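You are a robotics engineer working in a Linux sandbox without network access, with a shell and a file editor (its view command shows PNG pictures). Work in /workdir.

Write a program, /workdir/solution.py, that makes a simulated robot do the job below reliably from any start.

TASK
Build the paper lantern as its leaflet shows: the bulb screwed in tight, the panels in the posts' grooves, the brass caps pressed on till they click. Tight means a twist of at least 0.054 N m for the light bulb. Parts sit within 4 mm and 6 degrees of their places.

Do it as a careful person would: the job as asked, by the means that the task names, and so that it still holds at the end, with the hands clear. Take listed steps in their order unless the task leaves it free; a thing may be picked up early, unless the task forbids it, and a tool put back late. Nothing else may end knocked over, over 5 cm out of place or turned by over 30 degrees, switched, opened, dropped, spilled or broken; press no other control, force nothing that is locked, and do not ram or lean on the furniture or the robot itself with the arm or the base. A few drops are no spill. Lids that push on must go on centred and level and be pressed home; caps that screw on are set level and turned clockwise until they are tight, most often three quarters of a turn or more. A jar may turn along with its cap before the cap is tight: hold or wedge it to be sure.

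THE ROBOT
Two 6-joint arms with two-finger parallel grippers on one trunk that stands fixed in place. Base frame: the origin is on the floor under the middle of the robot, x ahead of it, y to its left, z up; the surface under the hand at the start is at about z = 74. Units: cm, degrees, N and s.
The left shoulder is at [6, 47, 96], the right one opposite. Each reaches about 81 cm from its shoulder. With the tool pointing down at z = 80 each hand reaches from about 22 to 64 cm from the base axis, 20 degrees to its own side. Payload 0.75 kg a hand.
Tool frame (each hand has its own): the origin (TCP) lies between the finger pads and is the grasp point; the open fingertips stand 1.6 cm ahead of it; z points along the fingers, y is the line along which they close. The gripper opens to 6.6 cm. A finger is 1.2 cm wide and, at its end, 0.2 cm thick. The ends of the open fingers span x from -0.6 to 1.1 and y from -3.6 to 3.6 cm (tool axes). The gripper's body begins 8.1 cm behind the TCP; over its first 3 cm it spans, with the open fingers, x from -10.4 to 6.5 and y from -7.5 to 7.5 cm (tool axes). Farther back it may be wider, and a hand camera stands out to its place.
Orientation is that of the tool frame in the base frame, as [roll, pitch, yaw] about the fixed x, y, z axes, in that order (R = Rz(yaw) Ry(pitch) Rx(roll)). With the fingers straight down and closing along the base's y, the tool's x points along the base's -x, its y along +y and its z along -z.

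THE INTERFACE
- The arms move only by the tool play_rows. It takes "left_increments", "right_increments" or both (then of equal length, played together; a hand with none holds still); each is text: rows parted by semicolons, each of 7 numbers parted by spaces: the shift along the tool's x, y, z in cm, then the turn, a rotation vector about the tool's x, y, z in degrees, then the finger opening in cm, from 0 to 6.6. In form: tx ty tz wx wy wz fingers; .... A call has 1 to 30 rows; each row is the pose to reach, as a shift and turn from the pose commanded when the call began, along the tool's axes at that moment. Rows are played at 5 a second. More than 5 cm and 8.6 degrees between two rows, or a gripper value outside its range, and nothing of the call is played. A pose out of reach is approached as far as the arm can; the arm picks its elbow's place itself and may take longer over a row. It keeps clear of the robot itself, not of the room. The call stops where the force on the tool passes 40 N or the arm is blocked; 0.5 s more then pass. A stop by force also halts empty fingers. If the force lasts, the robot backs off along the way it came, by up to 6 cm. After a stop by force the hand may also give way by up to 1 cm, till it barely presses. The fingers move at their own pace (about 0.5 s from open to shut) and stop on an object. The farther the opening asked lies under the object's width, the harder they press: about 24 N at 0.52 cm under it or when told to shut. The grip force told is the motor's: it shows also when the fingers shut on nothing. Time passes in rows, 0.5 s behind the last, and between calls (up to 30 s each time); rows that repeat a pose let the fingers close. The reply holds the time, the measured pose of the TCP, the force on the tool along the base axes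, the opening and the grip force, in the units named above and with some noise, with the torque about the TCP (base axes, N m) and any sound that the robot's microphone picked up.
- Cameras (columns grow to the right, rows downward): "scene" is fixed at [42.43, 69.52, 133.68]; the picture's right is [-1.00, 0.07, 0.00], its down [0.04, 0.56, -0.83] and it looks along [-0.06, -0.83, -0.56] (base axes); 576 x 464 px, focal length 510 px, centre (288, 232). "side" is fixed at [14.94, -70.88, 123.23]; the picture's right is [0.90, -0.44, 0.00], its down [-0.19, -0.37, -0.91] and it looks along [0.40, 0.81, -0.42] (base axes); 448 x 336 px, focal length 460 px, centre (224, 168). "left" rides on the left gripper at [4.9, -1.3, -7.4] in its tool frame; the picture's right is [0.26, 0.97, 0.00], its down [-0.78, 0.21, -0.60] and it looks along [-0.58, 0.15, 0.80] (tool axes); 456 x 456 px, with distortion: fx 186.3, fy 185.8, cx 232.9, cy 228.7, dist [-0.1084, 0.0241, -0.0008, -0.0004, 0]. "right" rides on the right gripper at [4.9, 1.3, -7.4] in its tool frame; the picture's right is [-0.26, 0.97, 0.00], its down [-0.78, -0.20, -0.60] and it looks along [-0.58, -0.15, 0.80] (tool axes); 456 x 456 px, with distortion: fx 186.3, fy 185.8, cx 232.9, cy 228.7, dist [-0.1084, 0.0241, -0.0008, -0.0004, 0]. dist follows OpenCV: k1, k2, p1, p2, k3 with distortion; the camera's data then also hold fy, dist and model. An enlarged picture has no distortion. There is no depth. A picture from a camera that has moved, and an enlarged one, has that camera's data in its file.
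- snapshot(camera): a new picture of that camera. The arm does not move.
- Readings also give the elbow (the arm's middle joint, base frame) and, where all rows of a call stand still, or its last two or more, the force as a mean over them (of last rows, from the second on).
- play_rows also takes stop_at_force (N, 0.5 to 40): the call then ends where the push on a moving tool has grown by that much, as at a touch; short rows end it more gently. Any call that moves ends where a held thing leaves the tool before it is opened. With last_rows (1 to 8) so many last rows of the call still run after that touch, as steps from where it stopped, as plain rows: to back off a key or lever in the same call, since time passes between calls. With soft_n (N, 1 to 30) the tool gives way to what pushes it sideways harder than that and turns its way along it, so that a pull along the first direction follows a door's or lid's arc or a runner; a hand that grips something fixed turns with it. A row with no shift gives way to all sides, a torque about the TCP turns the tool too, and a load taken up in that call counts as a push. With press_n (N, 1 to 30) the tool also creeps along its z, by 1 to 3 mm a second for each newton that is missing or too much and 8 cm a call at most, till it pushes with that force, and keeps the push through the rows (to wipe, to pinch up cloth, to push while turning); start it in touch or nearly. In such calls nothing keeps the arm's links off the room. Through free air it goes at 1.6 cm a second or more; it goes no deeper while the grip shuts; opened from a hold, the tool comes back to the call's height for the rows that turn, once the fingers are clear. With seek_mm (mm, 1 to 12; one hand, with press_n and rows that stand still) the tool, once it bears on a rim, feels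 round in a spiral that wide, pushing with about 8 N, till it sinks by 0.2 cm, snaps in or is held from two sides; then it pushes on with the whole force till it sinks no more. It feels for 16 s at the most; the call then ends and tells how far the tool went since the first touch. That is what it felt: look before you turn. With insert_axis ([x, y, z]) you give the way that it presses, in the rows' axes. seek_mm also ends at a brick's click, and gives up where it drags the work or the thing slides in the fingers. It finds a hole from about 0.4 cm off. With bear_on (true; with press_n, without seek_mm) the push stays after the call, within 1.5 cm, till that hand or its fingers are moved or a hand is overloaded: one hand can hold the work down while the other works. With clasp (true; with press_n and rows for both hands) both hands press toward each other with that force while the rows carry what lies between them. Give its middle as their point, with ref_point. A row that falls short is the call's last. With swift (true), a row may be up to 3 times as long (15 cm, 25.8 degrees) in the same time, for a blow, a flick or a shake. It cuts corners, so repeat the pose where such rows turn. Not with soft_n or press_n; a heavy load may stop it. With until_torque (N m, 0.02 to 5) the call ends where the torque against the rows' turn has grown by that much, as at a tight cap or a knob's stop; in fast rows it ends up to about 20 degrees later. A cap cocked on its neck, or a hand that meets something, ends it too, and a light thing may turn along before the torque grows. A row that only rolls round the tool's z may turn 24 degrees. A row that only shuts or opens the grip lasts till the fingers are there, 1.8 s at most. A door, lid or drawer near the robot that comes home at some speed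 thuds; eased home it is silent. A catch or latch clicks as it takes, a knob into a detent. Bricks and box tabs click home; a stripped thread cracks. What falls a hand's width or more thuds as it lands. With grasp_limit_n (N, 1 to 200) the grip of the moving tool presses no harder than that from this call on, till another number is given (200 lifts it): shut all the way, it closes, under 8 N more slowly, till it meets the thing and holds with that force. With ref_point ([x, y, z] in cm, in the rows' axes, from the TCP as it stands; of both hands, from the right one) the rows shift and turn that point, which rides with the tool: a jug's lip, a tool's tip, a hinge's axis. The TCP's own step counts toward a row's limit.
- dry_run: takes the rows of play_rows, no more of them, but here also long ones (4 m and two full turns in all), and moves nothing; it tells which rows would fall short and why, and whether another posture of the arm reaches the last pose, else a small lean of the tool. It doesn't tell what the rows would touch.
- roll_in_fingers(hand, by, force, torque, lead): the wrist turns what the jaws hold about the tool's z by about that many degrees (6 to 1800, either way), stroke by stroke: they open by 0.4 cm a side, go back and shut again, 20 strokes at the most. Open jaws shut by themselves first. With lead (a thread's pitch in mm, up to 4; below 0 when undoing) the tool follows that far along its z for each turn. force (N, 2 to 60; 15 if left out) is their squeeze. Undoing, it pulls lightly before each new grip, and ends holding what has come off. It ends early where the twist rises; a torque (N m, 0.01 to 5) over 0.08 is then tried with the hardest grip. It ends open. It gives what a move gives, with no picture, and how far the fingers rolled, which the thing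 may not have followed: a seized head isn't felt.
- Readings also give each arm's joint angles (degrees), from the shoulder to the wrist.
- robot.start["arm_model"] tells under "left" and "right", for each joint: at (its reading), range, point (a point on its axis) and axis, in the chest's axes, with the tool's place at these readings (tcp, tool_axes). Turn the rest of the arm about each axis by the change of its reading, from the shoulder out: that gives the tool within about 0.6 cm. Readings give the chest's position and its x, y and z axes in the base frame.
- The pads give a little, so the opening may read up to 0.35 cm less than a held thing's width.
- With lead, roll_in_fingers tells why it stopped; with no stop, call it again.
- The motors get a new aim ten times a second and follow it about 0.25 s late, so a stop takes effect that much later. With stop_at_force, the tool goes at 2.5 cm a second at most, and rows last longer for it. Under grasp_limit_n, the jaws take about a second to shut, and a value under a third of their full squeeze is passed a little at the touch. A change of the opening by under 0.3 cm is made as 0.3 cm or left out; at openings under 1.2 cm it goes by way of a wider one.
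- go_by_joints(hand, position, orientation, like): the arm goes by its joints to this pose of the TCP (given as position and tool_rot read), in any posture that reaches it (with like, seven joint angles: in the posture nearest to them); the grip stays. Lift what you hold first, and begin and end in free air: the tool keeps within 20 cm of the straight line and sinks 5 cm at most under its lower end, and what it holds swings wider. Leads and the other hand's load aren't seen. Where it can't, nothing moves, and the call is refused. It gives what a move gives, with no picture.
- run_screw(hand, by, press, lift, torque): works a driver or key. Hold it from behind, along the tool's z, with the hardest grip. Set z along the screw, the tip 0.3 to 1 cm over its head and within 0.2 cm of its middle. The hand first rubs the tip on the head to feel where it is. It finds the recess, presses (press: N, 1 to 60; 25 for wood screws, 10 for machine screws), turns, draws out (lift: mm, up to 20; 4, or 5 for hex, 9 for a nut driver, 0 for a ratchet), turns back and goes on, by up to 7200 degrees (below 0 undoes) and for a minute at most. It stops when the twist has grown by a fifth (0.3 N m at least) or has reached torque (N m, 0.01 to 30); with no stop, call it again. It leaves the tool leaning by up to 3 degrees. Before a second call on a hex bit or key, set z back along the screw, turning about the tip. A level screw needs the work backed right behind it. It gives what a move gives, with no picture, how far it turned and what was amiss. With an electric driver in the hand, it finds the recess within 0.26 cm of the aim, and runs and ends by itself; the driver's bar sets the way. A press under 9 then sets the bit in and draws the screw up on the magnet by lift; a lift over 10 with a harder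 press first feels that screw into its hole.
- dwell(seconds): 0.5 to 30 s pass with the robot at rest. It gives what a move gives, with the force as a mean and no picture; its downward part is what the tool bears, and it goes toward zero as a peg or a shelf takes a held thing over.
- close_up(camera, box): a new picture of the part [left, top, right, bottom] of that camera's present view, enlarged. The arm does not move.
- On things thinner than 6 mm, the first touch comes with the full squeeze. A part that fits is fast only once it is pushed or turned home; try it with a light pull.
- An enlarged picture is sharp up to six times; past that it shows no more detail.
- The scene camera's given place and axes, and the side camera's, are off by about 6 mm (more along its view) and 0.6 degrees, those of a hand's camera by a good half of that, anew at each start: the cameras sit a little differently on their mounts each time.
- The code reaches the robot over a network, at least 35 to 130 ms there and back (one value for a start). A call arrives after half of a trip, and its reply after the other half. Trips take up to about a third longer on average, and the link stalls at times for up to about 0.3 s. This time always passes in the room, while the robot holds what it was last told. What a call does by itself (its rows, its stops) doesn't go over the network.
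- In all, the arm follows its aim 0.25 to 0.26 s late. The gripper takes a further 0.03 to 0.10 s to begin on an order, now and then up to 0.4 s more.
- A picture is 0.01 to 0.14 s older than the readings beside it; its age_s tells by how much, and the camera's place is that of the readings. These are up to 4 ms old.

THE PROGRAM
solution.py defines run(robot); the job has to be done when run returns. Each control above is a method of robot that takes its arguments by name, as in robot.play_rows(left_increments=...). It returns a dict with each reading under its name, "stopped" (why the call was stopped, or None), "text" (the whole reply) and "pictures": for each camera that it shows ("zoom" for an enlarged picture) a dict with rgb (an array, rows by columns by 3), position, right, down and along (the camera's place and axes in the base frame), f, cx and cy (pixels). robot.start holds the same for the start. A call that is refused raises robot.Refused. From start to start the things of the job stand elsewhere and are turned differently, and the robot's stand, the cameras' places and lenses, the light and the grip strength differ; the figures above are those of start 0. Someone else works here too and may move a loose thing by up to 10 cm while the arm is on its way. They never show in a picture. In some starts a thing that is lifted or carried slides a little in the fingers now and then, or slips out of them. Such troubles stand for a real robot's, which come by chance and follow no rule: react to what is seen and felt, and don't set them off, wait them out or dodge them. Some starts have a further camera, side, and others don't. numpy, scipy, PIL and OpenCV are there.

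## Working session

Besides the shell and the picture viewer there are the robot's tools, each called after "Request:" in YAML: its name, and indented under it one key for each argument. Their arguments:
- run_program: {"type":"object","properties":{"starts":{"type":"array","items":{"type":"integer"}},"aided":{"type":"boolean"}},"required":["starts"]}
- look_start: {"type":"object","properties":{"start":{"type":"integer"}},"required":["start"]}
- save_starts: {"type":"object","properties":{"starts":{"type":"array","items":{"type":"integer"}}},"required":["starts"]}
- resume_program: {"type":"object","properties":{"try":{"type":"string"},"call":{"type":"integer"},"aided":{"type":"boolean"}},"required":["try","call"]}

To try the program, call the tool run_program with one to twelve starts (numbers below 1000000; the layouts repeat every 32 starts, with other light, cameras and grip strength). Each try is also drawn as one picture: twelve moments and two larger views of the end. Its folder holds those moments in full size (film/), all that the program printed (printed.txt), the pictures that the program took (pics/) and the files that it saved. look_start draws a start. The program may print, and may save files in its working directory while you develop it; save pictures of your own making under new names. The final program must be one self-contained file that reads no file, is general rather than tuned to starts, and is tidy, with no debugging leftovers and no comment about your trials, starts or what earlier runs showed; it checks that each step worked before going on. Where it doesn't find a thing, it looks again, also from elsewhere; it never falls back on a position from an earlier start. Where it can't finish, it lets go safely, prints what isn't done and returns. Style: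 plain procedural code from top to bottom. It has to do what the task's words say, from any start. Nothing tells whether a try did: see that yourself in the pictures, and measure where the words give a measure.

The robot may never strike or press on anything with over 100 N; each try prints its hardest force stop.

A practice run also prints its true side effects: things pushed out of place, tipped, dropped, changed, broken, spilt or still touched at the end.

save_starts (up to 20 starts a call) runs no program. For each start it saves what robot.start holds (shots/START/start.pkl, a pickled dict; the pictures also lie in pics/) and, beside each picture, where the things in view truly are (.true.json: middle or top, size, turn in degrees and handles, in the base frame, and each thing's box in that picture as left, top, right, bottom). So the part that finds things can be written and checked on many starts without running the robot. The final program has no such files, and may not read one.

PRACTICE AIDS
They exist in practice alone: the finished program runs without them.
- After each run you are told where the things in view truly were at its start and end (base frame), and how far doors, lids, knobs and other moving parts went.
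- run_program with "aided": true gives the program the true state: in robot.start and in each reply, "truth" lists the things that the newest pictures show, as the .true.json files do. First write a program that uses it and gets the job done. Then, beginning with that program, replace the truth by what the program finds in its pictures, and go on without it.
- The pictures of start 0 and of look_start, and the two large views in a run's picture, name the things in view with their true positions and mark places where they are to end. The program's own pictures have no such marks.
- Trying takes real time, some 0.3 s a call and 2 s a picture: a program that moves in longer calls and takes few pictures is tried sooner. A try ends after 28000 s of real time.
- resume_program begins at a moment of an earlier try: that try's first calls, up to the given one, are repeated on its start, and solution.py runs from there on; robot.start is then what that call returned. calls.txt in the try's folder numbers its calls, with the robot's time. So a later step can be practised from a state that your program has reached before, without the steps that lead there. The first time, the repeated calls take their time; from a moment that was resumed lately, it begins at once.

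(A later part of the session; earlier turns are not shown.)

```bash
        cell, hand, seat(cell, panel_place(side, flip, -0.6, 0, OVER_PINS, SWING, end))))))
    for attempt in range(6):
        end, sweep = ends[attempt // 2 % 2], 0.4 + 0.1 * (attempt % 2)
        if latch_panel(cell, hand, side, flip, end, sweep) and lower_panel(cell, hand, GOALS["panel"][side][k]):
            let_go(cell, hand, panel_place(side, flip), doubt((0.1, 0.05, 0.3), (0.7, 0.3, 0.3)), "base")
            return
        slide_panel(cell, hand, side, flip, end, [(0, 0, OVER_PINS + 0.7, 0)], 1.0)
    raise RuntimeError(f"{name} does not go into its grooves")


# ---------------------------------------------------------------- the top frame

FRAME_HOLES = np.c_[PITCH * CORNERS, np.zeros(4)]


def over_pins(cell, place, posts):
    """The place, shifted and turned to where the posts' pins really are."""
    tips = apply(inverse(place), [apply(pose_of(cell, post), (0, 0, POST_TIP)) for post in posts])[:, :2]
    holes = PITCH * np.sign(tips)
    twist = (holes[:, 0] * tips[:, 1] - holes[:, 1] * tips[:, 0]).sum() / (holes ** 2).sum()
    return place @ flat_pose(*tips.mean(0), twist, 0)


def set_top_frame(cell, name, _):
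    hand, k = fetch(cell, name, seat(cell, GOALS["frame"][0]))
    goal = GOALS["frame"][0][k]
    bring_over(cell, hand, seat(cell, goal))
    for _ in range(6):
        posts = rocking_posts(cell, range(4))
        line_up(cell, hand, "base", FRAME_HOLES, 0.07, posts)
        place = over_pins(cell, seat(cell, goal), posts)
        hover(cell, hand, shift(0, 0, 2.7) @ place, 0.12, 4)
        ease_in(cell, hand, (shift(0, 0, 1.2) @ place, 0 * Z), pace=0.4)
        if depth_at(cell, name, place) > -1.7:
            ease_in(cell, hand, (place, -2 * Z), pace=0.5)
            line_up(cell, hand, "base", FRAME_HOLES, 0.15)
            if np.abs(apply(inverse(seat(cell, goal)) @ pose_of(cell, name), FRAME_HOLES)[:, 2]).max() < 0.7:
                let_go(cell, hand, goal, doubt((0.2, 0.2, 0.1), (0.5, 0.5, 1.5)), "base")
                return
        ease_in(cell, hand, (shift(0, 0, 4) @ place, 0 * Z))
    raise RuntimeError("the frame does not go onto the pins")


# ---------------------------------------------------------------- the caps

def on_frame(cell, goal):
    """A cap's goal, shifted to the hole of the frame where that really is."""
    place = seat(cell, goal)
    holes = apply(pose_of(cell, "frame"), FRAME_HOLES + PLATE * Z)
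    place[:3, 3] = holes[np.argmin(np.linalg.norm(holes - place[:3, 3], axis=1))]
    return place


def let_sway(cell):
    loosen(cell, "frame", doubt((0.15, 0.15, 0.01), (0.1, 0.1, 0.7)))


def set_cap(cell, name, corner):
    hand, k = fetch(cell, name, seat(cell, GOALS["cap"][corner]))
    goal = GOALS["cap"][corner][k]
    bring_over(cell, hand, seat(cell, goal), RISE["cap"])
    for _ in range(6):
        let_sway(cell)
        line_up(cell, hand, "frame", [(0, 0, 0)], 0.06)
        hover(cell, hand, shift(0, 0, 1.6) @ on_frame(cell, goal), 0.12, 4)
        ease_in(cell, hand, (shift(0, 0, 0.5) @ on_frame(cell, goal), -1.5 * Z), pace=0.5)
        let_sway(cell)
        line_up(cell, hand, "frame", [(0, 0, 0)], 0.1)
        offset = pose_of(cell, name)[:3, 3] - on_frame(cell, goal)[:3, 3]
        if offset[2] < 0.6 and np.hypot(*offset[:2]) < 0.5:
            place = inverse(pose_of(cell, "frame")) @ shift(0, 0, 0.2) @ on_frame(cell, goal)
            let_go(cell, hand, place, doubt((0.06, 0.06, 0.15), 2), "frame")
            return
        ease_in(cell, hand, (shift(0, 0, RISE["cap"]) @ on_frame(cell, goal), 0 * Z))
    raise RuntimeError(f"{name} does not go onto its pin")


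def pressing_grip(cell, name):
    """The hand and the grip, as upright as can be, in which the wrist gives way least to a push downward."""
    options = []
    for hand in HANDS:
        scores = ease_of_taking(cell, hand, name)
        for grip in np.flatnonzero(np.isfinite(scores) & (GRIPS["cap"]["cost"] < 0.01)):
            tool = pose_of(cell, name) @ GRIPS["cap"]["taken"][grip]
            links = link_poses(shoulder(cell, hand), posture(shoulder(cell, hand), tool))
            bending = np.linalg.norm((torques(links, tool[:3, 3], 20 * Z) / STIFFNESS)[3:])
            options.append((scores[grip] - bending / (2 * DEG) - joint_travel(cell, hand, posture(shoulder(cell, hand), tool)) / 200, hand, grip))
    insist(options, f"{name} is out of reach")
    return max(options)[1:]


def press_cap(cell, name):
    """Presses harder step by step, keeping the cap from drifting sideways, till it is heard to snap home."""
    hand, grip = pressing_grip(cell, name)
    home, snaps = cell["poses"][name], cell["snaps"]
    let_sway(cell)
    take_hold(cell, hand, name, grip)
    place, against = pose_of(cell, name), np.zeros(3)
    for force in (4, 7, 10, 13, 16, 19, 22, 25, 28, 32):
        reply = ease_in(cell, hand, (shift(*against) @ place, -force * Z), pace=0.6)
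        if cell["snaps"] > snaps or reply["stopped"]:
            break
        against += (place[:3, 3] - pose_of(cell, name)[:3, 3]) * (1, 1, 0)
    ease_in(cell, hand, (shift(0, 0, -0.2) @ place, -2 * Z), pace=1.2)
    home[2, 3] = PLATE if cell["snaps"] > snaps else PLATE + 0.2
    let_go(cell, hand, home, doubt((0.06, 0.06, 0.1), 2), "frame")
    insist(cell["snaps"] > snaps, f"{name} has not clicked")
E
cat > src/k_site.py <<'E'


# ---------------------------------------------------------------- a site where the arms can build
# The base seldom lies where all its sides can be reached, so it is moved first, and what is in the way before it.

def imagine_built(cell, site, kind):
    """The cell as it will be, with the base at a site, when the parts of a kind have their turn."""
    trial = copy_of(cell)
    trial["poses"]["base"] = site
    for earlier in list(GOALS)[:list(GOALS).index(kind)]:
        for name, goals in zip(parts(cell, earlier), GOALS[earlier]):
            trial["poses"][name], trial["parents"][name] = goals[0], "base"
    return trial


def fitting_ease(cell, kind, sites, most):
    """For each site, how easily the posts or the panels get there, each to the seat that suits it."""
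    names = parts(cell, kind)
    table = np.full((len(names), 4, len(sites)), -30.0)
    for hand in HANDS:
        taking = np.array([ease_of_taking(cell, hand, name) for name in names])
        tried = np.where((taking >= np.sort(taking)[:, -60:-59]) & np.isfinite(taking), 0, -np.inf).max(0)
        for k, goals in enumerate(GOALS[kind]):
            goals = goals if most else goals[:2]
            costs = np.tile(drop_costs(goals), len(sites))[:, None]
            there = ease(cell, hand, names[0], (sites[:, None] @ goals).reshape(-1, 4, 4), "held", tried - costs, RISE[kind], most)
            there = there.reshape(len(sites), len(goals), -1).max(1)
            table[:, k] = np.maximum(table[:, k], (taking[:, None] + there).max(2))
    return np.max([table[range(len(names)), order].sum(0) for order in itertools.permutations(range(4), len(names))], 0)


def distances_to(cell, name, sites):
    return gaps([(sites, SHAPES["base"]["boxes"])], box_list([(pose_of(cell, name), shape_of(name)["boxes"])]))


def best_taking(cell, name):
    return max(ease_of_taking(cell, hand, name).max() for hand in HANDS)


def in_the_way(cell, site):
    """The loose parts that lie on a site, or that could no longer be taken with the lantern standing there."""
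    return [name for name in parts(cell, "frame", "bulb", "cap") if distances_to(cell, name, site[None])[0] < 0.8 or (
        best_taking(imagine_built(cell, site, kind_of(name)), name) < min(-6, best_taking(cell, name) - 2))]


def site_ease(cell, site):
    clear = copy_of(cell)
    moved = in_the_way(cell, site)
    result = sum(max(best_taking(cell, name), -60) - RELAY_COST for name in moved)
    for name in moved:
        del clear["poses"][name]
    for name in parts(clear, "frame", "cap"):
        result += max(best_taking(imagine_built(clear, site, kind_of(name)), name), -60) / 2
    if not np.allclose(site, pose_of(cell, "base")):
        result += max(best_move(clear, "base", site @ turn_z(all_round(4)))[0], -2 * RELAY_COST) - RELAY_COST
    over = site @ shift(0, 0, BULB_TIGHT + 6.5)
    result -= 60 * (max(free_stroke(imagine_built(clear, site, "bulb"), hand, over)[0] for hand in HANDS) < 50 * DEG)
    return result + sum(fitting_ease(imagine_built(clear, site, kind), kind, site[None], 1200)[0] for kind in ("post", "panel"))


def choose_site(cell):
    rack = pose_of(cell, "post rack")
    sites = (shift(*table_spots(cell, 1.5).T)[:, None] @ turn_z(all_round(6, np.pi / 2))).reshape(-1, 4, 4)
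    fixed = box_list(cell["scenery"] + loose_bodies(cell, parts(cell, *RESTS)))
    on_table = apply(inverse(rack) @ sites, np.c_[7 * CORNERS, np.zeros(4)])[..., 0].min(1) > TABLE_EDGE
    sites = np.r_[[pose_of(cell, "base")], sites[on_table & (gaps([(sites, SHAPES["base"]["boxes"])], fixed) > 0.9)]]
    upright = sites @ shift(0, 0, BULB_TIGHT + 5.5)
    scores = np.max([reach_ease(cell, hand, upright[:, None] @ tool_turn(all_round(3), 0), 1).max(1) for hand in HANDS], 0)
    sites, scores = sites[np.isfinite(scores)], scores[np.isfinite(scores)]
    for name in parts(cell, "frame", "bulb", "cap"):
        distance = distances_to(cell, name, sites)
        scores -= np.clip((4 - distance) / 3, 0, 1) * (RELAY_COST if best_taking(cell, name) > -np.inf else 30)
    unbuilt = imagine_built(cell, shift(0, 0, -50), "panel")
    scores += np.concatenate([fitting_ease(unbuilt, "panel", sites[k:k + 200], 0) for k in range(0, len(sites), 200)])
    scores += RELAY_COST * np.isclose(sites, pose_of(cell, "base")).all((1, 2))
    tried = []
    while len(tried) < 8 and np.isfinite(scores).any():
        site = sites[np.argmax(scores)]
        tried.append(site)
        turns = np.abs(wrap(heading(sites[:, :3, 0]) - heading(site[:3, 0]), np.pi / 2))
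        scores[np.linalg.norm(sites[:, :2, 3] - site[:2, 3], axis=1) + 10 * turns < 4] = -np.inf
    insist(tried, "there is no site within reach")
    return max(tried, key=lambda site: site_ease(cell, site))


def clear_site(cell, site):
    cell["reserved"] = [(site, np.array([block(10, 10, 0, 20)], float))]
    for _ in range(8):
        for name in list(cell["lost"]):
            locate(cell, name)
        moves = [(best_relay(cell, name, site @ np.concatenate(GOALS[kind_of(name)]), imagine_built(cell, site, kind_of(name))), name)
                 for name in in_the_way(cell, site)]
        if not moves:
            return
        (score, hand, grip, place), name = max(moves, key=lambda move: move[0][0])
        insist(score > -np.inf, f"{name} cannot be moved out of the way")
        pick_up(cell, hand, name, grip)
        put_down(cell, hand, place)


def set_base(cell, site):
    """Clears the site and puts the base there."""
    clear_site(cell, site)
    cell["reserved"], goals = [], site @ turn_z(all_round(4))
    for _ in range(3):
        misses = np.linalg.norm(apply(goals, (7, 7, 0)) - apply(pose_of(cell, "base"), (7, 7, 0)), axis=1)
        if misses.min() < 1.0 and np.linalg.norm(site[:3, 3] - pose_of(cell, "base")[:3, 3]) < 0.7:
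            return
        hand, k = fetch(cell, "base", goals)
        put_down(cell, hand, goals[k])
        locate(cell, "base")
E
cat > src/l_job.py <<'E'


# ---------------------------------------------------------------- the job

SETTERS = {"bulb": set_bulb, "post": set_post, "panel": set_panel, "frame": set_top_frame, "cap": set_cap}


def park(cell):
    for hand in HANDS:
        travel(cell, hand, PARKED[hand], opening=None if cell["arms"][hand]["holds"] else 6.6)


def next_pair(cell, kind):
    """Which part to fit next and where, so that the others can still be fitted; seats far from the arms come first."""
    names = [name for name in KIT if kind_of(name) == kind and name not in cell["fitted"].values()]
    seats = [k for k in range(len(GOALS[kind])) if (kind, k) not in cell["fitted"]]
    for name in names:
        if name in cell["poses"] and holder_of(cell, name):
            return name, cell["bound for"]
        locate(cell, name)
    goals = [seat(cell, local) for local in GOALS[kind]]
    moves = {(name, k): best_move(cell, name, goals[k], drop_costs(goals[k]), RISE[kind]) for name in names for k in seats}
    floor = -3 * RELAY_COST if kind in RESTS else -40
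    pairs = max((list(zip(names, order)) for order in itertools.permutations(seats)),
                key=lambda pairs: sum(max(moves[pair][0], floor) for pair in pairs))
    name, cell["bound for"] = max(pairs, key=lambda pair: max(moves[pair][0], -100) / 3 + np.linalg.norm(
        goals[pair[1]][0, :2, 3] - SHOULDER[moves[pair][1]][:2, 3]) * (kind == "post"))
    return name, cell["bound for"]


def is_seated(cell, name, k):
    """Looks whether a part that has been let go of is at its seat."""
    kind = kind_of(name)
    points = shape_of(name)["boxes"][0]
    seen = sharpen(cell, name, "base", points, 0.1, ["base", name])[name] or sharpen(
        cell, name, "base", points, 0.1, ["base", name], min(HANDS, key=lambda hand: np.linalg.norm(
            pose_of(cell, hand)[:3, 3] - pose_of(cell, name)[:3, 3])))[name]
    offset = inverse(seat(cell, GOALS[kind][k][0])) @ pose_of(cell, name)
    return bool(seen) and np.linalg.norm(offset[:3, 3]) < (0.7 if kind in LYING else 0.4) and offset[2, 2] > np.cos(10 * DEG)


def fit_next(cell, kind):
    name, k = next_pair(cell, kind)
    SETTERS[kind](cell, name, k)
    insist(is_seated(cell, name, k), f"{name} is not at its seat")
    cell["fitted"][kind, k] = name


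def back_off(cell):
    """Opens empty hands and takes the hands out of close quarters."""
    for hand in HANDS:
        arm, tool = cell["arms"][hand], pose_of(cell, hand)
        if gaps(arm_at(cell, hand, joints(cell, hand)[None]), room(cell))[0] < 1:
            if not arm["holds"]:
                set_fingers(cell, hand, min(6.6, max(arm["opening"], arm["width"] + 1.2)))
            go_straight(cell, hand, shift(0, 0, 2) @ tool if arm["holds"] else tool @ shift(0, 0, -3))


def persist(cell, step, *arguments):
    """Does a step, and begins it again where it meets trouble. Gives what the step gives."""
    for attempt in range(5):
        try:
            if attempt:
                back_off(cell)
            return step(cell, *arguments)
        except RuntimeError as trouble:
            print(f"Trouble: {trouble}.")
    raise RuntimeError("a step has failed again and again")


def build(cell, done):
    for hand in HANDS:
        restate_aim(cell, hand)
    set_scenery(cell)
    park(cell)
    survey(cell)
    persist(cell, set_base, choose_site(cell))
    for kind, seats in GOALS.items():
        for _ in seats:
            persist(cell, fit_next, kind)
            if kind == "cap":
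                persist(cell, press_cap, list(cell["fitted"].values())[-1])
        if kind == "bulb":
            persist(cell, screw_bulb)
        done.append(kind)


def give_up(cell):
    """Puts what a hand still holds back where it came from."""
    for hand in HANDS:
        name = cell["arms"][hand]["holds"]
        if name:
            pose, parent = cell["taken from"][name]
            put_down(cell, hand, pose_of(cell, parent) @ pose)


def run(robot):
    cell, done = start_cell(robot), []
    for stage, arguments in ((build, [done]), (give_up, []), (back_off, []), (park, [])):
        try:
            stage(cell, *arguments)
        except (RuntimeError, robot.Refused) as trouble:
            print(f"Stopped: {trouble}.")
    left = [kind for kind in GOALS if kind not in done]
    print("Not done: " + ", ".join(left) + "." if left else "The lantern is built.")
E
python3 - <<'E'
p='/workdir/src/i_handling.py';s=open(p).read()
s=s.replace('RELAY_COST = 3.5','RELAY_COST = 3.5\nTABLE_EDGE = -8.0')
open(p,'w').write(s)
p='/workdir/src/d_estimate.py';s=open(p).read()
s=s.replace('''    cell["poses"][name], cell["parents"][name] = pose, parent
    set_doubt''','''    cell["poses"][name], cell["parents"][name] = pose, parent
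    cell["lost"].pop(name, None)
    set_doubt''').replace('("poses", "parents", "slots", "angles")','("poses", "parents", "slots", "angles", "lost")')
open(p,'w').write(s)
p='/workdir/src/g_finding.py';s=open(p).read()
s=s.replace('DARK, ORANGE,','KIT = ["base", "bulb", "frame"] + [f"{kind} {k}" for kind in ("post", "panel", "cap") for k in (1, 2, 3, 4)]\nDARK, ORANGE,',1)
open(p,'w').write(s)
E
cat > dev/mock.py <<'E'
# kinematic mock: ideal joints and perception; tests the planning of the whole job
exec(open('/workdir/dev/lib.py').read())
V=os.environ.get('V')
def lean_of(T): return round(np.arccos(-T[2,2])/DEG*(1 if T[2,0]<=0 else -1)),round(heading(T[:3,2])/DEG)
LOG=[];ST={}
def restate_aim(cell,hand): cell['arms'][hand].update(trim=np.zeros(6),way=np.zeros(6),goal=joints(cell,hand),aim=joints(cell,hand))
def follow(cell,hand,way,pace=3,hold=0,opening=None,**k):
    arm=cell['arms'][hand];way=finely(way,.7)
    if opening is not None: arm['width']=arm['opening']=opening
    lim=np.minimum(way-(JOINT_RANGE[0]-DEG*np.array([10,10,8,10,8,8])),JOINT_RANGE[1]+DEG*np.array([10,3,5,10,5,8])-way)
    if lim.min()<0: LOG.append('LIMIT j%d %.0f'%(np.argmin(lim.min(0))+1,lim.min()/DEG))
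    b=arm_bodies(hand,link_poses(shoulder(cell,hand),way),arm['width'])
    g=gaps(b[:-2],room(cell,more=arm_at(cell,OTHER[hand],joints(cell,OTHER[hand])))).min()
    if g<.3: LOG.append('CLOSE %.1f in %s'%(g,sys._getframe(3).f_code.co_name))
    ST['len']=ST.get('len',0)+np.linalg.norm(np.diff(way,axis=0)*JOINT_REACH,axis=1).sum()
    arm['read']=way[-1];arm['goal']=arm['aim']=way[-1];return {'stopped':None}
def give(*a): return np.zeros(6)
def play(cell,hand,aims,opening=None,**k):
    arm=cell['arms'][hand]
    if opening is not None: arm['opening']=opening;arm['width']=opening or (3.3 if sys._getframe(2).f_code.co_name=='screw_bulb' else arm['width']-1.3 if arm['width']>2 else .4)
    if sys._getframe(1).f_code.co_name=='screw_bulb': cell['poses']['bulb']=shift(0,0,BULB_TIGHT)@turn_z(0)
    return {hand+'_ft_torque':[0,0,.2],'stopped':None}
def sharpen(cell,name,against,points,tol,names,*a,**k): return dict.fromkeys(names,.8)
def point_doubt(*a): return 0
def survey(cell): put_truth(cell,ST['truth'])
_pu=take_hold
def take_hold(cell,hand,name,g):
    LOG.append('%s:%s%s'%(hand[0].upper(),name,lean_of(pose_of(cell,name)@GRIPS[kind_of(name)]['taken'][g])));_pu(cell,hand,name,g)
_lg=let_go
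def let_go(cell,hand,pose,c,parent=None):
    LOG[-1]+='>%s%s'%('' if parent else '[%.0f,%.0f]'%tuple(pose[:2,3]),lean_of(pose_of(cell,hand)));_lg(cell,hand,pose,c,parent)
_ei=ease_in
def ease_in(cell,hand,*s,**k):
    cell['snaps']+=s[-1][1][2]<-6;return _ei(cell,hand,*s,**k)
_is=is_seated
def is_seated(cell,name,k): return True
_cs=choose_site
def choose_site(cell):
    t=time.time();s=_cs(cell);LOG.append('SITE (%.1f,%.1f|%.0f) %.1f t%.0f'%(*s[:2,3],heading(s[:3,0])/DEG,site_ease(cell,s),time.time()-t));return s
_fs=screw_bulb
def screw_bulb(cell):
    over=shift(*apply(pose_of(cell,'bulb'),(0,0,5.7)));LOG.append('stroke %d'%(max(free_stroke(cell,h,over)[0] for h in HANDS)/DEG));_fs(cell)
_print=print
def print(*a): LOG.append('!! '+' '.join(map(str,a)))
if __name__=='__main__':
  for s in map(int,sys.argv[1:]):
    LOG.clear();ST.clear();ST['truth']=truth(s);t=time.time();run(Fake(start(s)))
    _print(s,'t%.0f len%.0f'%(time.time()-t,ST['len']),' '.join(l.replace(', ',',') for l in LOG if V or l[1]!=':' or '[' in l),flush=True)
E
V=1 OMP_NUM_THREADS=1 timeout 550 python3 dev/mock.py 0 1 2>&1 | tail -20
```

```text
0 t43 len3842 SITE (45.5,6.5|0) -16.5 t14 L:base(15,-41)>[46,6](15,-135) R:bulb(31,-108)>[43,-10](31,150) R:bulb(39,-30)>(-40,75) stroke 100 L:post 2(30,180)>(30,-90) R:post 1(40,90)>(40,90) L:post 4(30,-90)>(30,0) L:post 3(30,180)>(30,-90) L:panel 2(-10,90)>(-10,0) L:panel 3(-10,-90)>(-10,-90) L:panel 4(-40,-90)>(-40,-90) L:panel 1(-40,-90)>(-40,0) R:frame(10,92)>[50,-14](10,0) R:frame(50,0)>(50,90) R:cap 1(20,-159)>(-70,30) L:cap 1(10,-60)>(10,-60) R:cap 4(-40,17)>(50,75) R:cap 4(-30,60)>(-30,60) L:cap 3(-20,-174)>(70,-120) L:cap 3(10,-45)>(10,-45) R:cap 2(30,-7)>[34,-9](30,-30) R:cap 2(40,150)>(-50,45) L:cap 2(0,0)>(0,45) !! The lantern is built.
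1 t28 len1298 SITE (54.1,-18.1|-177) -49.5 t15 R:bulb(11,-109)>[29,-21](11,-60) R:bulb(39,120)>(-40,3) stroke 180 R:post 1(30,90)>(30,3) R:post 3(30,0)>(30,3) R:post 4(30,0)>(30,3) R:post 2(30,0)>(30,3) R:panel 1(30,90)>(30,3) R:panel 2(30,90)>(30,3) !! Trouble: panel 3 is out of reach. !! Trouble: panel 3 is out of reach. !! Trouble: panel 3 is out of reach. !! Trouble: panel 3 is out of reach. !! Trouble: panel 3 is out of reach. !! Stopped: a step has failed again and again. !! Not done: panel,frame,cap.
```

```bash
cd /workdir && ls && wc -l src/*.py dev/*.py
```

```text
__pycache__
build.py
dev
devutil.py
lg
mont.py
pics
runs
shots
solution.py
src
start0
vw
   175 src/a_geometry.py
   147 src/b_shapes.py
   231 src/c_edges.py
   172 src/d_estimate.py
   245 src/e_motion.py
   195 src/f_looking.py
   225 src/g_finding.py
   157 src/h_grips.py
   184 src/i_handling.py
   280 src/j_steps.py
   111 src/k_site.py
   105 src/l_job.py
   148 dev/a_geometry_old.py
     8 dev/aims.py
   225 dev/c_edges_old.py
     4 dev/calls.py
    50 dev/dims.py
    53 dev/e1.py
    23 dev/e10.py
    37 dev/e2.py
    22 dev/e3.py
    20 dev/e4.py
     6 dev/e5.py
    18 dev/e6.py
    10 dev/e7.py
    36 dev/e8.py
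    10 dev/e9.py
    81 dev/harness.py
    75 dev/kin0.py
    22 dev/lag.py
     5 dev/lib.py
    48 dev/mock.py
    64 dev/shapes0.py
    10 dev/t1.py
    13 dev/t2.py
    14 dev/t3.py
    32 dev/t4.py
    46 dev/t5.py
    16 dev/t6.py
    19 dev/t7.py
    17 dev/t_detect.py
    14 dev/t_plan.py
    54 dev/tools.py
    27 dev/v0.py
  3454 total
```

```bash
cd /workdir && cat src/a_geometry.py src/b_shapes.py
```

```text
"""Builds the paper lantern: bulb, posts, panels, top frame, caps.

Lengths are in cm and angles in radians unless a name says otherwise. Poses are 4 x 4 matrices, or
stacks of them; a twist is a shift followed by a rotation vector. All that is known about the arms,
the cameras and the parts is kept in one dict, the cell.
"""
import itertools

import cv2
import numpy as np
from scipy.sparse.csgraph import dijkstra
from scipy.spatial import cKDTree
from scipy.spatial.transform import Rotation

DEG = np.pi / 180
TABLE = 74.0
HANDS = ("left", "right")
OTHER = {"left": "right", "right": "left"}
X, Y, Z = np.eye(3)


def insist(condition, trouble):
    """A step that cannot go on says why; it is then begun again from how things are."""
    if not condition:
        raise RuntimeError(trouble)


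# ---------------------------------------------------------------- poses

def shift(x, y, z):
    pose = np.zeros(np.broadcast(x, y, z).shape + (4, 4)) + np.eye(4)
    pose[..., 0, 3], pose[..., 1, 3], pose[..., 2, 3] = x, y, z
    return pose


def turn_about(axis, angle):
    pose = np.zeros(np.shape(angle) + (4, 4)) + np.eye(4)
    a, b = (axis + 1) % 3, (axis + 2) % 3
    pose[..., a, a] = pose[..., b, b] = np.cos(angle)
    pose[..., b, a], pose[..., a, b] = np.sin(angle), -np.sin(angle)
    return pose


def turn_x(angle):
    return turn_about(0, angle)


def turn_y(angle):
    return turn_about(1, angle)


def turn_z(angle):
    return turn_about(2, angle)


def inverse(pose):
    result = np.zeros_like(pose)
    result[..., :3, :3] = np.swapaxes(pose[..., :3, :3], -1, -2)
    result[..., :3, 3:] = -result[..., :3, :3] @ pose[..., :3, 3:]
    result[..., 3, 3] = 1
    return result


def apply(pose, points):
    """The points, given in the axes of a pose, in those of its parent; a stack of poses takes rows of points."""
    points = np.asarray(points, float)
    origin = pose[..., None, :3, 3] if pose.ndim > 2 and points.ndim > 1 else pose[..., :3, 3]
    return points @ np.swapaxes(pose[..., :3, :3], -1, -2) + origin


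def from_twist(twist):
    pose = np.eye(4)
    pose[:3, :3] = cv2.Rodrigues(np.array(twist[3:], float))[0]
    pose[:3, 3] = twist[:3]
    return pose


def to_twist(pose):
    rot = pose[:3, :3]
    axis = np.array([rot[2, 1] - rot[1, 2], rot[0, 2] - rot[2, 0], rot[1, 0] - rot[0, 1]]) / 2
    sine, cosine = np.linalg.norm(axis), (np.trace(rot) - 1) / 2
    if sine < 1e-3 and cosine < 0:
        return np.r_[pose[:3, 3], cv2.Rodrigues(rot)[0].ravel()]
    return np.r_[pose[:3, 3], axis * np.arctan2(sine, cosine) / max(sine, 1e-12)]


def adjoint(pose):
    """Carries a twist from the pose's own axes to its parent's."""
    x, y, z = pose[:3, 3]
    result = np.zeros((6, 6))
    result[:3, :3] = result[3:, 3:] = pose[:3, :3]
    result[:3, 3:] = np.array([[0, -z, y], [z, 0, -x], [-y, x, 0]]) @ pose[:3, :3]
    return result


def unit(vectors):
    return vectors / np.maximum(np.linalg.norm(vectors, axis=-1, keepdims=True), 1e-12)


def wrap(angle, period=2 * np.pi):
    return (angle + period / 2) % period - period / 2


def heading(vector):
    return np.arctan2(vector[..., 1], vector[..., 0])


def combinations(*values):
    """One flat array for each list of values; together they hold every combination."""
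    return [grid.ravel() for grid in np.meshgrid(*values, indexing="ij")]


def flat_pose(x, y, yaw, z=TABLE):
    return shift(x, y, z) @ turn_z(yaw)


def tool_turn(azimuth, lean):
    """Fingers down, their tips leaning toward the azimuth. A lean over zero has the hand camera on the low side."""
    return turn_z(azimuth) @ turn_y(np.pi - lean)


def between(start, end, parts):
    """Poses on the straight way from one pose to another."""
    twist = to_twist(inverse(start) @ end)
    return np.array([start @ from_twist(twist * part) for part in parts])


# ---------------------------------------------------------------- the arms' joints

SHOULDER = {"left": shift(6, 47, 96), "right": shift(6, -47, 96)}
JOINT_SIGN = {"left": np.array([-1, 1, 1, -1, 1, -1]), "right": np.ones(6)}
JOINT_RANGE = DEG * np.array([[-150, -80, 31, -140, 14, -170], [150, 67, 165, 140, 120, 170]])
ELBOW, FOREARM, HAND_LENGTH = np.array([5.955, 0, 30.0]), 30.0, 19.975


def link_poses(shoulder, q):
    """The frames of the six joints, then that of the tool."""
    waist = shoulder @ turn_z(q[..., 0])
    upper = waist @ turn_y(q[..., 1])
    elbow = upper @ shift(*ELBOW) @ turn_y(q[..., 2])
    fore = elbow @ shift(0, 0, FOREARM) @ turn_z(q[..., 3])
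    wrist = fore @ turn_y(q[..., 4])
    roll = wrist @ turn_z(q[..., 5])
    return waist, upper, elbow, fore, wrist, roll, roll @ shift(0, 0, HAND_LENGTH)


def forward(shoulder, q):
    return link_poses(shoulder, q)[6]


def joint_twists(links):
    """Columns: the twist of each joint in the base frame."""
    axes = np.array([link[:3, k] for link, k in zip(links, (2, 1, 1, 2, 1, 2))])
    points = np.array([link[:3, 3] for link in links[:6]])
    return np.c_[np.cross(points, axes), axes].T


def posture(shoulder, pose):
    """The joint angles for a tool pose, elbow up and wrist bent forward. Out of reach, the arm is straight."""
    pose = inverse(shoulder) @ pose
    wrist = pose[..., :3, 3] - HAND_LENGTH * pose[..., :3, 2]
    upper, crook = np.linalg.norm(ELBOW), np.arctan2(ELBOW[0], ELBOW[2])
    cosine = np.clip(((wrist ** 2).sum(-1) - upper ** 2 - FOREARM ** 2) / (2 * upper * FOREARM), -1, 1)
    bend = np.arccos(cosine)
    waist = heading(wrist)
    pitch = (np.arctan2(np.hypot(wrist[..., 0], wrist[..., 1]), wrist[..., 2])
             - np.arctan2(FOREARM * np.sin(bend), upper + FOREARM * cosine))
    rot = turn_y(-pitch - bend) @ turn_z(-waist) @ pose
    return np.stack([waist, pitch - crook, bend + crook, np.arctan2(rot[..., 1, 2], rot[..., 0, 2]),
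                     np.arccos(np.clip(rot[..., 2, 2], -1, 1)), np.arctan2(rot[..., 2, 1], -rot[..., 2, 0])], -1)


def joint_room(q):
    """How far the joint that is nearest to the end of its range is from that end."""
    return np.minimum(q - JOINT_RANGE[0], JOINT_RANGE[1] - q).min(-1)


# ---------------------------------------------------------------- the shapes of the parts
# A shape has lines (two ends and the normals of the two faces that meet there), perhaps the profile
# of a turned body, and boxes (low and high corner) that it fills. Each part stands on its z = 0.

CORNERS = np.array([(1, 1), (-1, 1), (-1, -1), (1, -1)])
PITCH = 5.44
BASE_TOP, HOLE_FLOOR, SOCKET_TOP = 2.8, 0.8, 4.78
POST_SHOULDER, POST_TIP = 15.48, 17.6
PANEL_HALF, PANEL_HEIGHT = 4.9, 13.4
PLATE, HANDLE_LOW, HANDLE_TOP = 1.0, 3.22, 4.63
POST_TOP = HOLE_FLOOR + POST_SHOULDER


def outline(points, normal):
    points = np.array(points, float)
    return [(start, end, normal, normal) for start, end in zip(points, np.roll(points, -1, 0))]


def circle(x, y, z, radius, normal=Z):
    angles = np.arange(20) * np.pi / 10
    return outline([(x + 1.008 * radius * np.cos(a), y + 1.008 * radius * np.sin(a), z) for a in angles], normal)


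def prism(points, low, high):
    """The edges of an upright prism whose cross-section runs anticlockwise."""
    points = np.c_[points, np.zeros(len(points))]
    ends = np.roll(points, -1, 0)
    normals = unit(np.cross(ends - points, Z))
    lines = []
    for start, end, normal, before in zip(points, ends, normals, np.roll(normals, 1, 0)):
        lines.append((start + high * Z, end + high * Z, normal, Z))
        lines.append((start + low * Z, end + low * Z, normal, -Z))
        if np.cross(before, normal)[2] > 0:
            lines.append((start + low * Z, start + high * Z, before, normal))
    return lines


def block(x, y, low, high):
    return (-x, -y, low), (x, y, high)


def make_shape(lines, solid, profile=None, more_boxes=()):
    return {"lines": np.array(lines, float).reshape(-1, 4, 3), "solid": np.array(solid, float).reshape(-1, 2, 3),
            "profile": None if profile is None else np.array(profile, float),
            "boxes": np.array(list(solid) + list(more_boxes), float).reshape(-1, 2, 3)}


def base_shape():
    lines = prism(7.0 * CORNERS, 0.035, 2.71) + circle(0, 0, SOCKET_TOP, 0.935)
    for corner in CORNERS:
        lines += outline(np.c_[PITCH * corner + 0.84 * CORNERS, [BASE_TOP] * 4], Z)
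    socket = [(1.59, BASE_TOP), (1.59, SOCKET_TOP - 0.05), (0.9, SOCKET_TOP - 0.05)]
    return make_shape(lines, [block(7, 7, 0, BASE_TOP - 0.03)], socket, [block(1.5, 1.5, BASE_TOP, SOCKET_TOP)])


def post_shape():
    """The grooves face the post's own +x and +y."""
    half = [(0.8, -0.8), (0.8, -0.303), (0.4, -0.303), (0.4, 0.303), (0.8, 0.303)]
    section = half + [(0.8, 0.8)] + [(y, x) for x, y in half[::-1]] + [(-0.8, -0.8)]
    pin = [(0.355, POST_SHOULDER), (0.355, 17.1), (0.164, POST_TIP), (0, POST_TIP)]
    return make_shape(prism(section, 0, POST_SHOULDER), [block(0.8, 0.8, 0, POST_SHOULDER)], pin,
                      [block(0.33, 0.33, POST_SHOULDER, POST_TIP)])


def panel_shape():
    """The panel's own x runs along its width."""
    lines = prism(CORNERS * (PANEL_HALF, 0.25), 0, PANEL_HEIGHT)
    window = np.array([(4.23 * a, 0, PANEL_HEIGHT / 2 + 6.02 * b) for a, b in CORNERS])
    for start, end in zip(window, np.roll(window, -1, 0)):
        inward = unit(np.cross(end - start, Y))
        lines.append((start, end, inward, inward))
    lines += outline(window + 0.25 * Y, Y) + outline(window - 0.25 * Y, -Y)
    return make_shape(lines, [], None, [block(PANEL_HALF, 0.25, 0, PANEL_HEIGHT)])


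def frame_shape():
    """The handle runs along the frame's own x."""
    lines = prism(6.7 * CORNERS, 0, PLATE) + prism(4.125 * CORNERS[::-1], 0, PLATE)
    lines += prism(CORNERS * (5.74, 0.61), HANDLE_LOW, HANDLE_TOP)
    boxes = [block(5.74, 0.61, HANDLE_LOW, HANDLE_TOP)]
    for a, b in CORNERS:
        lines += circle(PITCH * a, PITCH * b, PLATE, 0.425) + circle(PITCH * a, PITCH * b, 0, 0.425, -Z)
    for low, high in ((4.125, 6.7), (-6.7, -4.125)):
        boxes += [((low, -6.7, 0), (high, 6.7, PLATE)), ((-6.7, low, 0), (6.7, high, PLATE)),
                  ((0.9 * (low + high) / 2 - 0.6, -0.5, PLATE), (0.9 * (low + high) / 2 + 0.6, 0.5, HANDLE_LOW))]
    return make_shape(lines, boxes)


def cap_shape():
    profile = [(0, 0), (0.76, 0), (0.85, 0.09), (0.85, 1.19), (0.6, 1.39), (0.85, 1.85), (0.62, 2.34), (0.05, 2.71),
               (0, 2.71)]
    return make_shape(circle(0, 0, 0, 0.49, -Z), [], profile, [block(0.8, 0.8, 0, 2.6)])


def bulb_shape():
    profile = [(0, 0), (0.3, 0.07), (0.62, 0.3), (0.78, 0.55), (0.78, 1.76), (1.14, 1.76), (1.29, 2.3), (1.47, 3.63),
               (1.74, 4.87), (1.74, 5.84), (1.25, 6.9), (0.45, 7.33), (0, 7.38)]
    return make_shape([], [], profile, [block(0.75, 0.75, 0, 1.76), block(1.35, 1.35, 1.76, 3.6),
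                                        block(1.65, 1.65, 3.6, 7.2)])


SHAPES = {"base": base_shape(), "post": post_shape(), "panel": panel_shape(), "frame": frame_shape(),
          "cap": cap_shape(), "bulb": bulb_shape(),
          "post rack": make_shape([], [block(2.05, 10.6, 0, 2.2)]),
          "panel rack": make_shape([], [block(8.1, 5.5, 0, 0.4), block(7.2, 4.0, 0.4, 2.5)])}


def kind_of(name):
    return name.rstrip("0123456789 ")


def shape_of(name):
    return SHAPES[kind_of(name)]


# ---------------------------------------------------------------- the shape of an arm

FINGER_TIP = 1.55
HAND_BODY = np.array([((-2.5, -7.5, -11.2), (3.2, 7.5, -8.1)), ((-3, -3, -18), (3.5, 3, -11.2)),
                      ((-10.8, -2.6, -15), (-2.5, 2.6, -9))])
CAMERA_STALK = np.array([((3.2, 0.1, -10), (6.3, 2.5, -6.3))])
ARM_LINKS = {1: [((-2.5, -3.5, 0), (2.5, 3.5, 30)), ((-2.5, -3.5, 27), (9, 3.5, 33))],
             2: [((-2.6, -3.3, 0), (2.6, 3.3, 30))], 4: [((-2.8, -3, -2.5), (2.8, 3, 4))]}


def mirrored(boxes):
    return np.sort(boxes * (1, -1, 1), axis=1)


def finger_bodies(tool, opening, slices=(0, 0.5, 1.2, 2.4, 4.2, 9.7)):
    """Both fingers as steps: they widen and thicken from the tip back."""
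    finger = np.array([((-0.3 - 0.31 * taper, 0, FINGER_TIP - back),
                        (0.9 + 0.34 * taper, 0.2 + 0.33 * taper, FINGER_TIP - front))
                       for front, back, taper in zip(slices, slices[1:], np.minimum(slices[1:], 6.6))])
    return [(tool @ shift(0, opening / 2, 0), finger), (tool @ shift(0, -opening / 2, 0), mirrored(finger))]


def body_boxes(hand):
    return np.concatenate([HAND_BODY, CAMERA_STALK if hand == "right" else mirrored(CAMERA_STALK)])


def arm_bodies(hand, links, opening):
    """The arm as bodies: each a pose with the boxes that it carries."""
    return ([(links[k], np.array(boxes, float)) for k, boxes in ARM_LINKS.items()]
            + [(links[6], body_boxes(hand))] + finger_bodies(links[6], opening))
```

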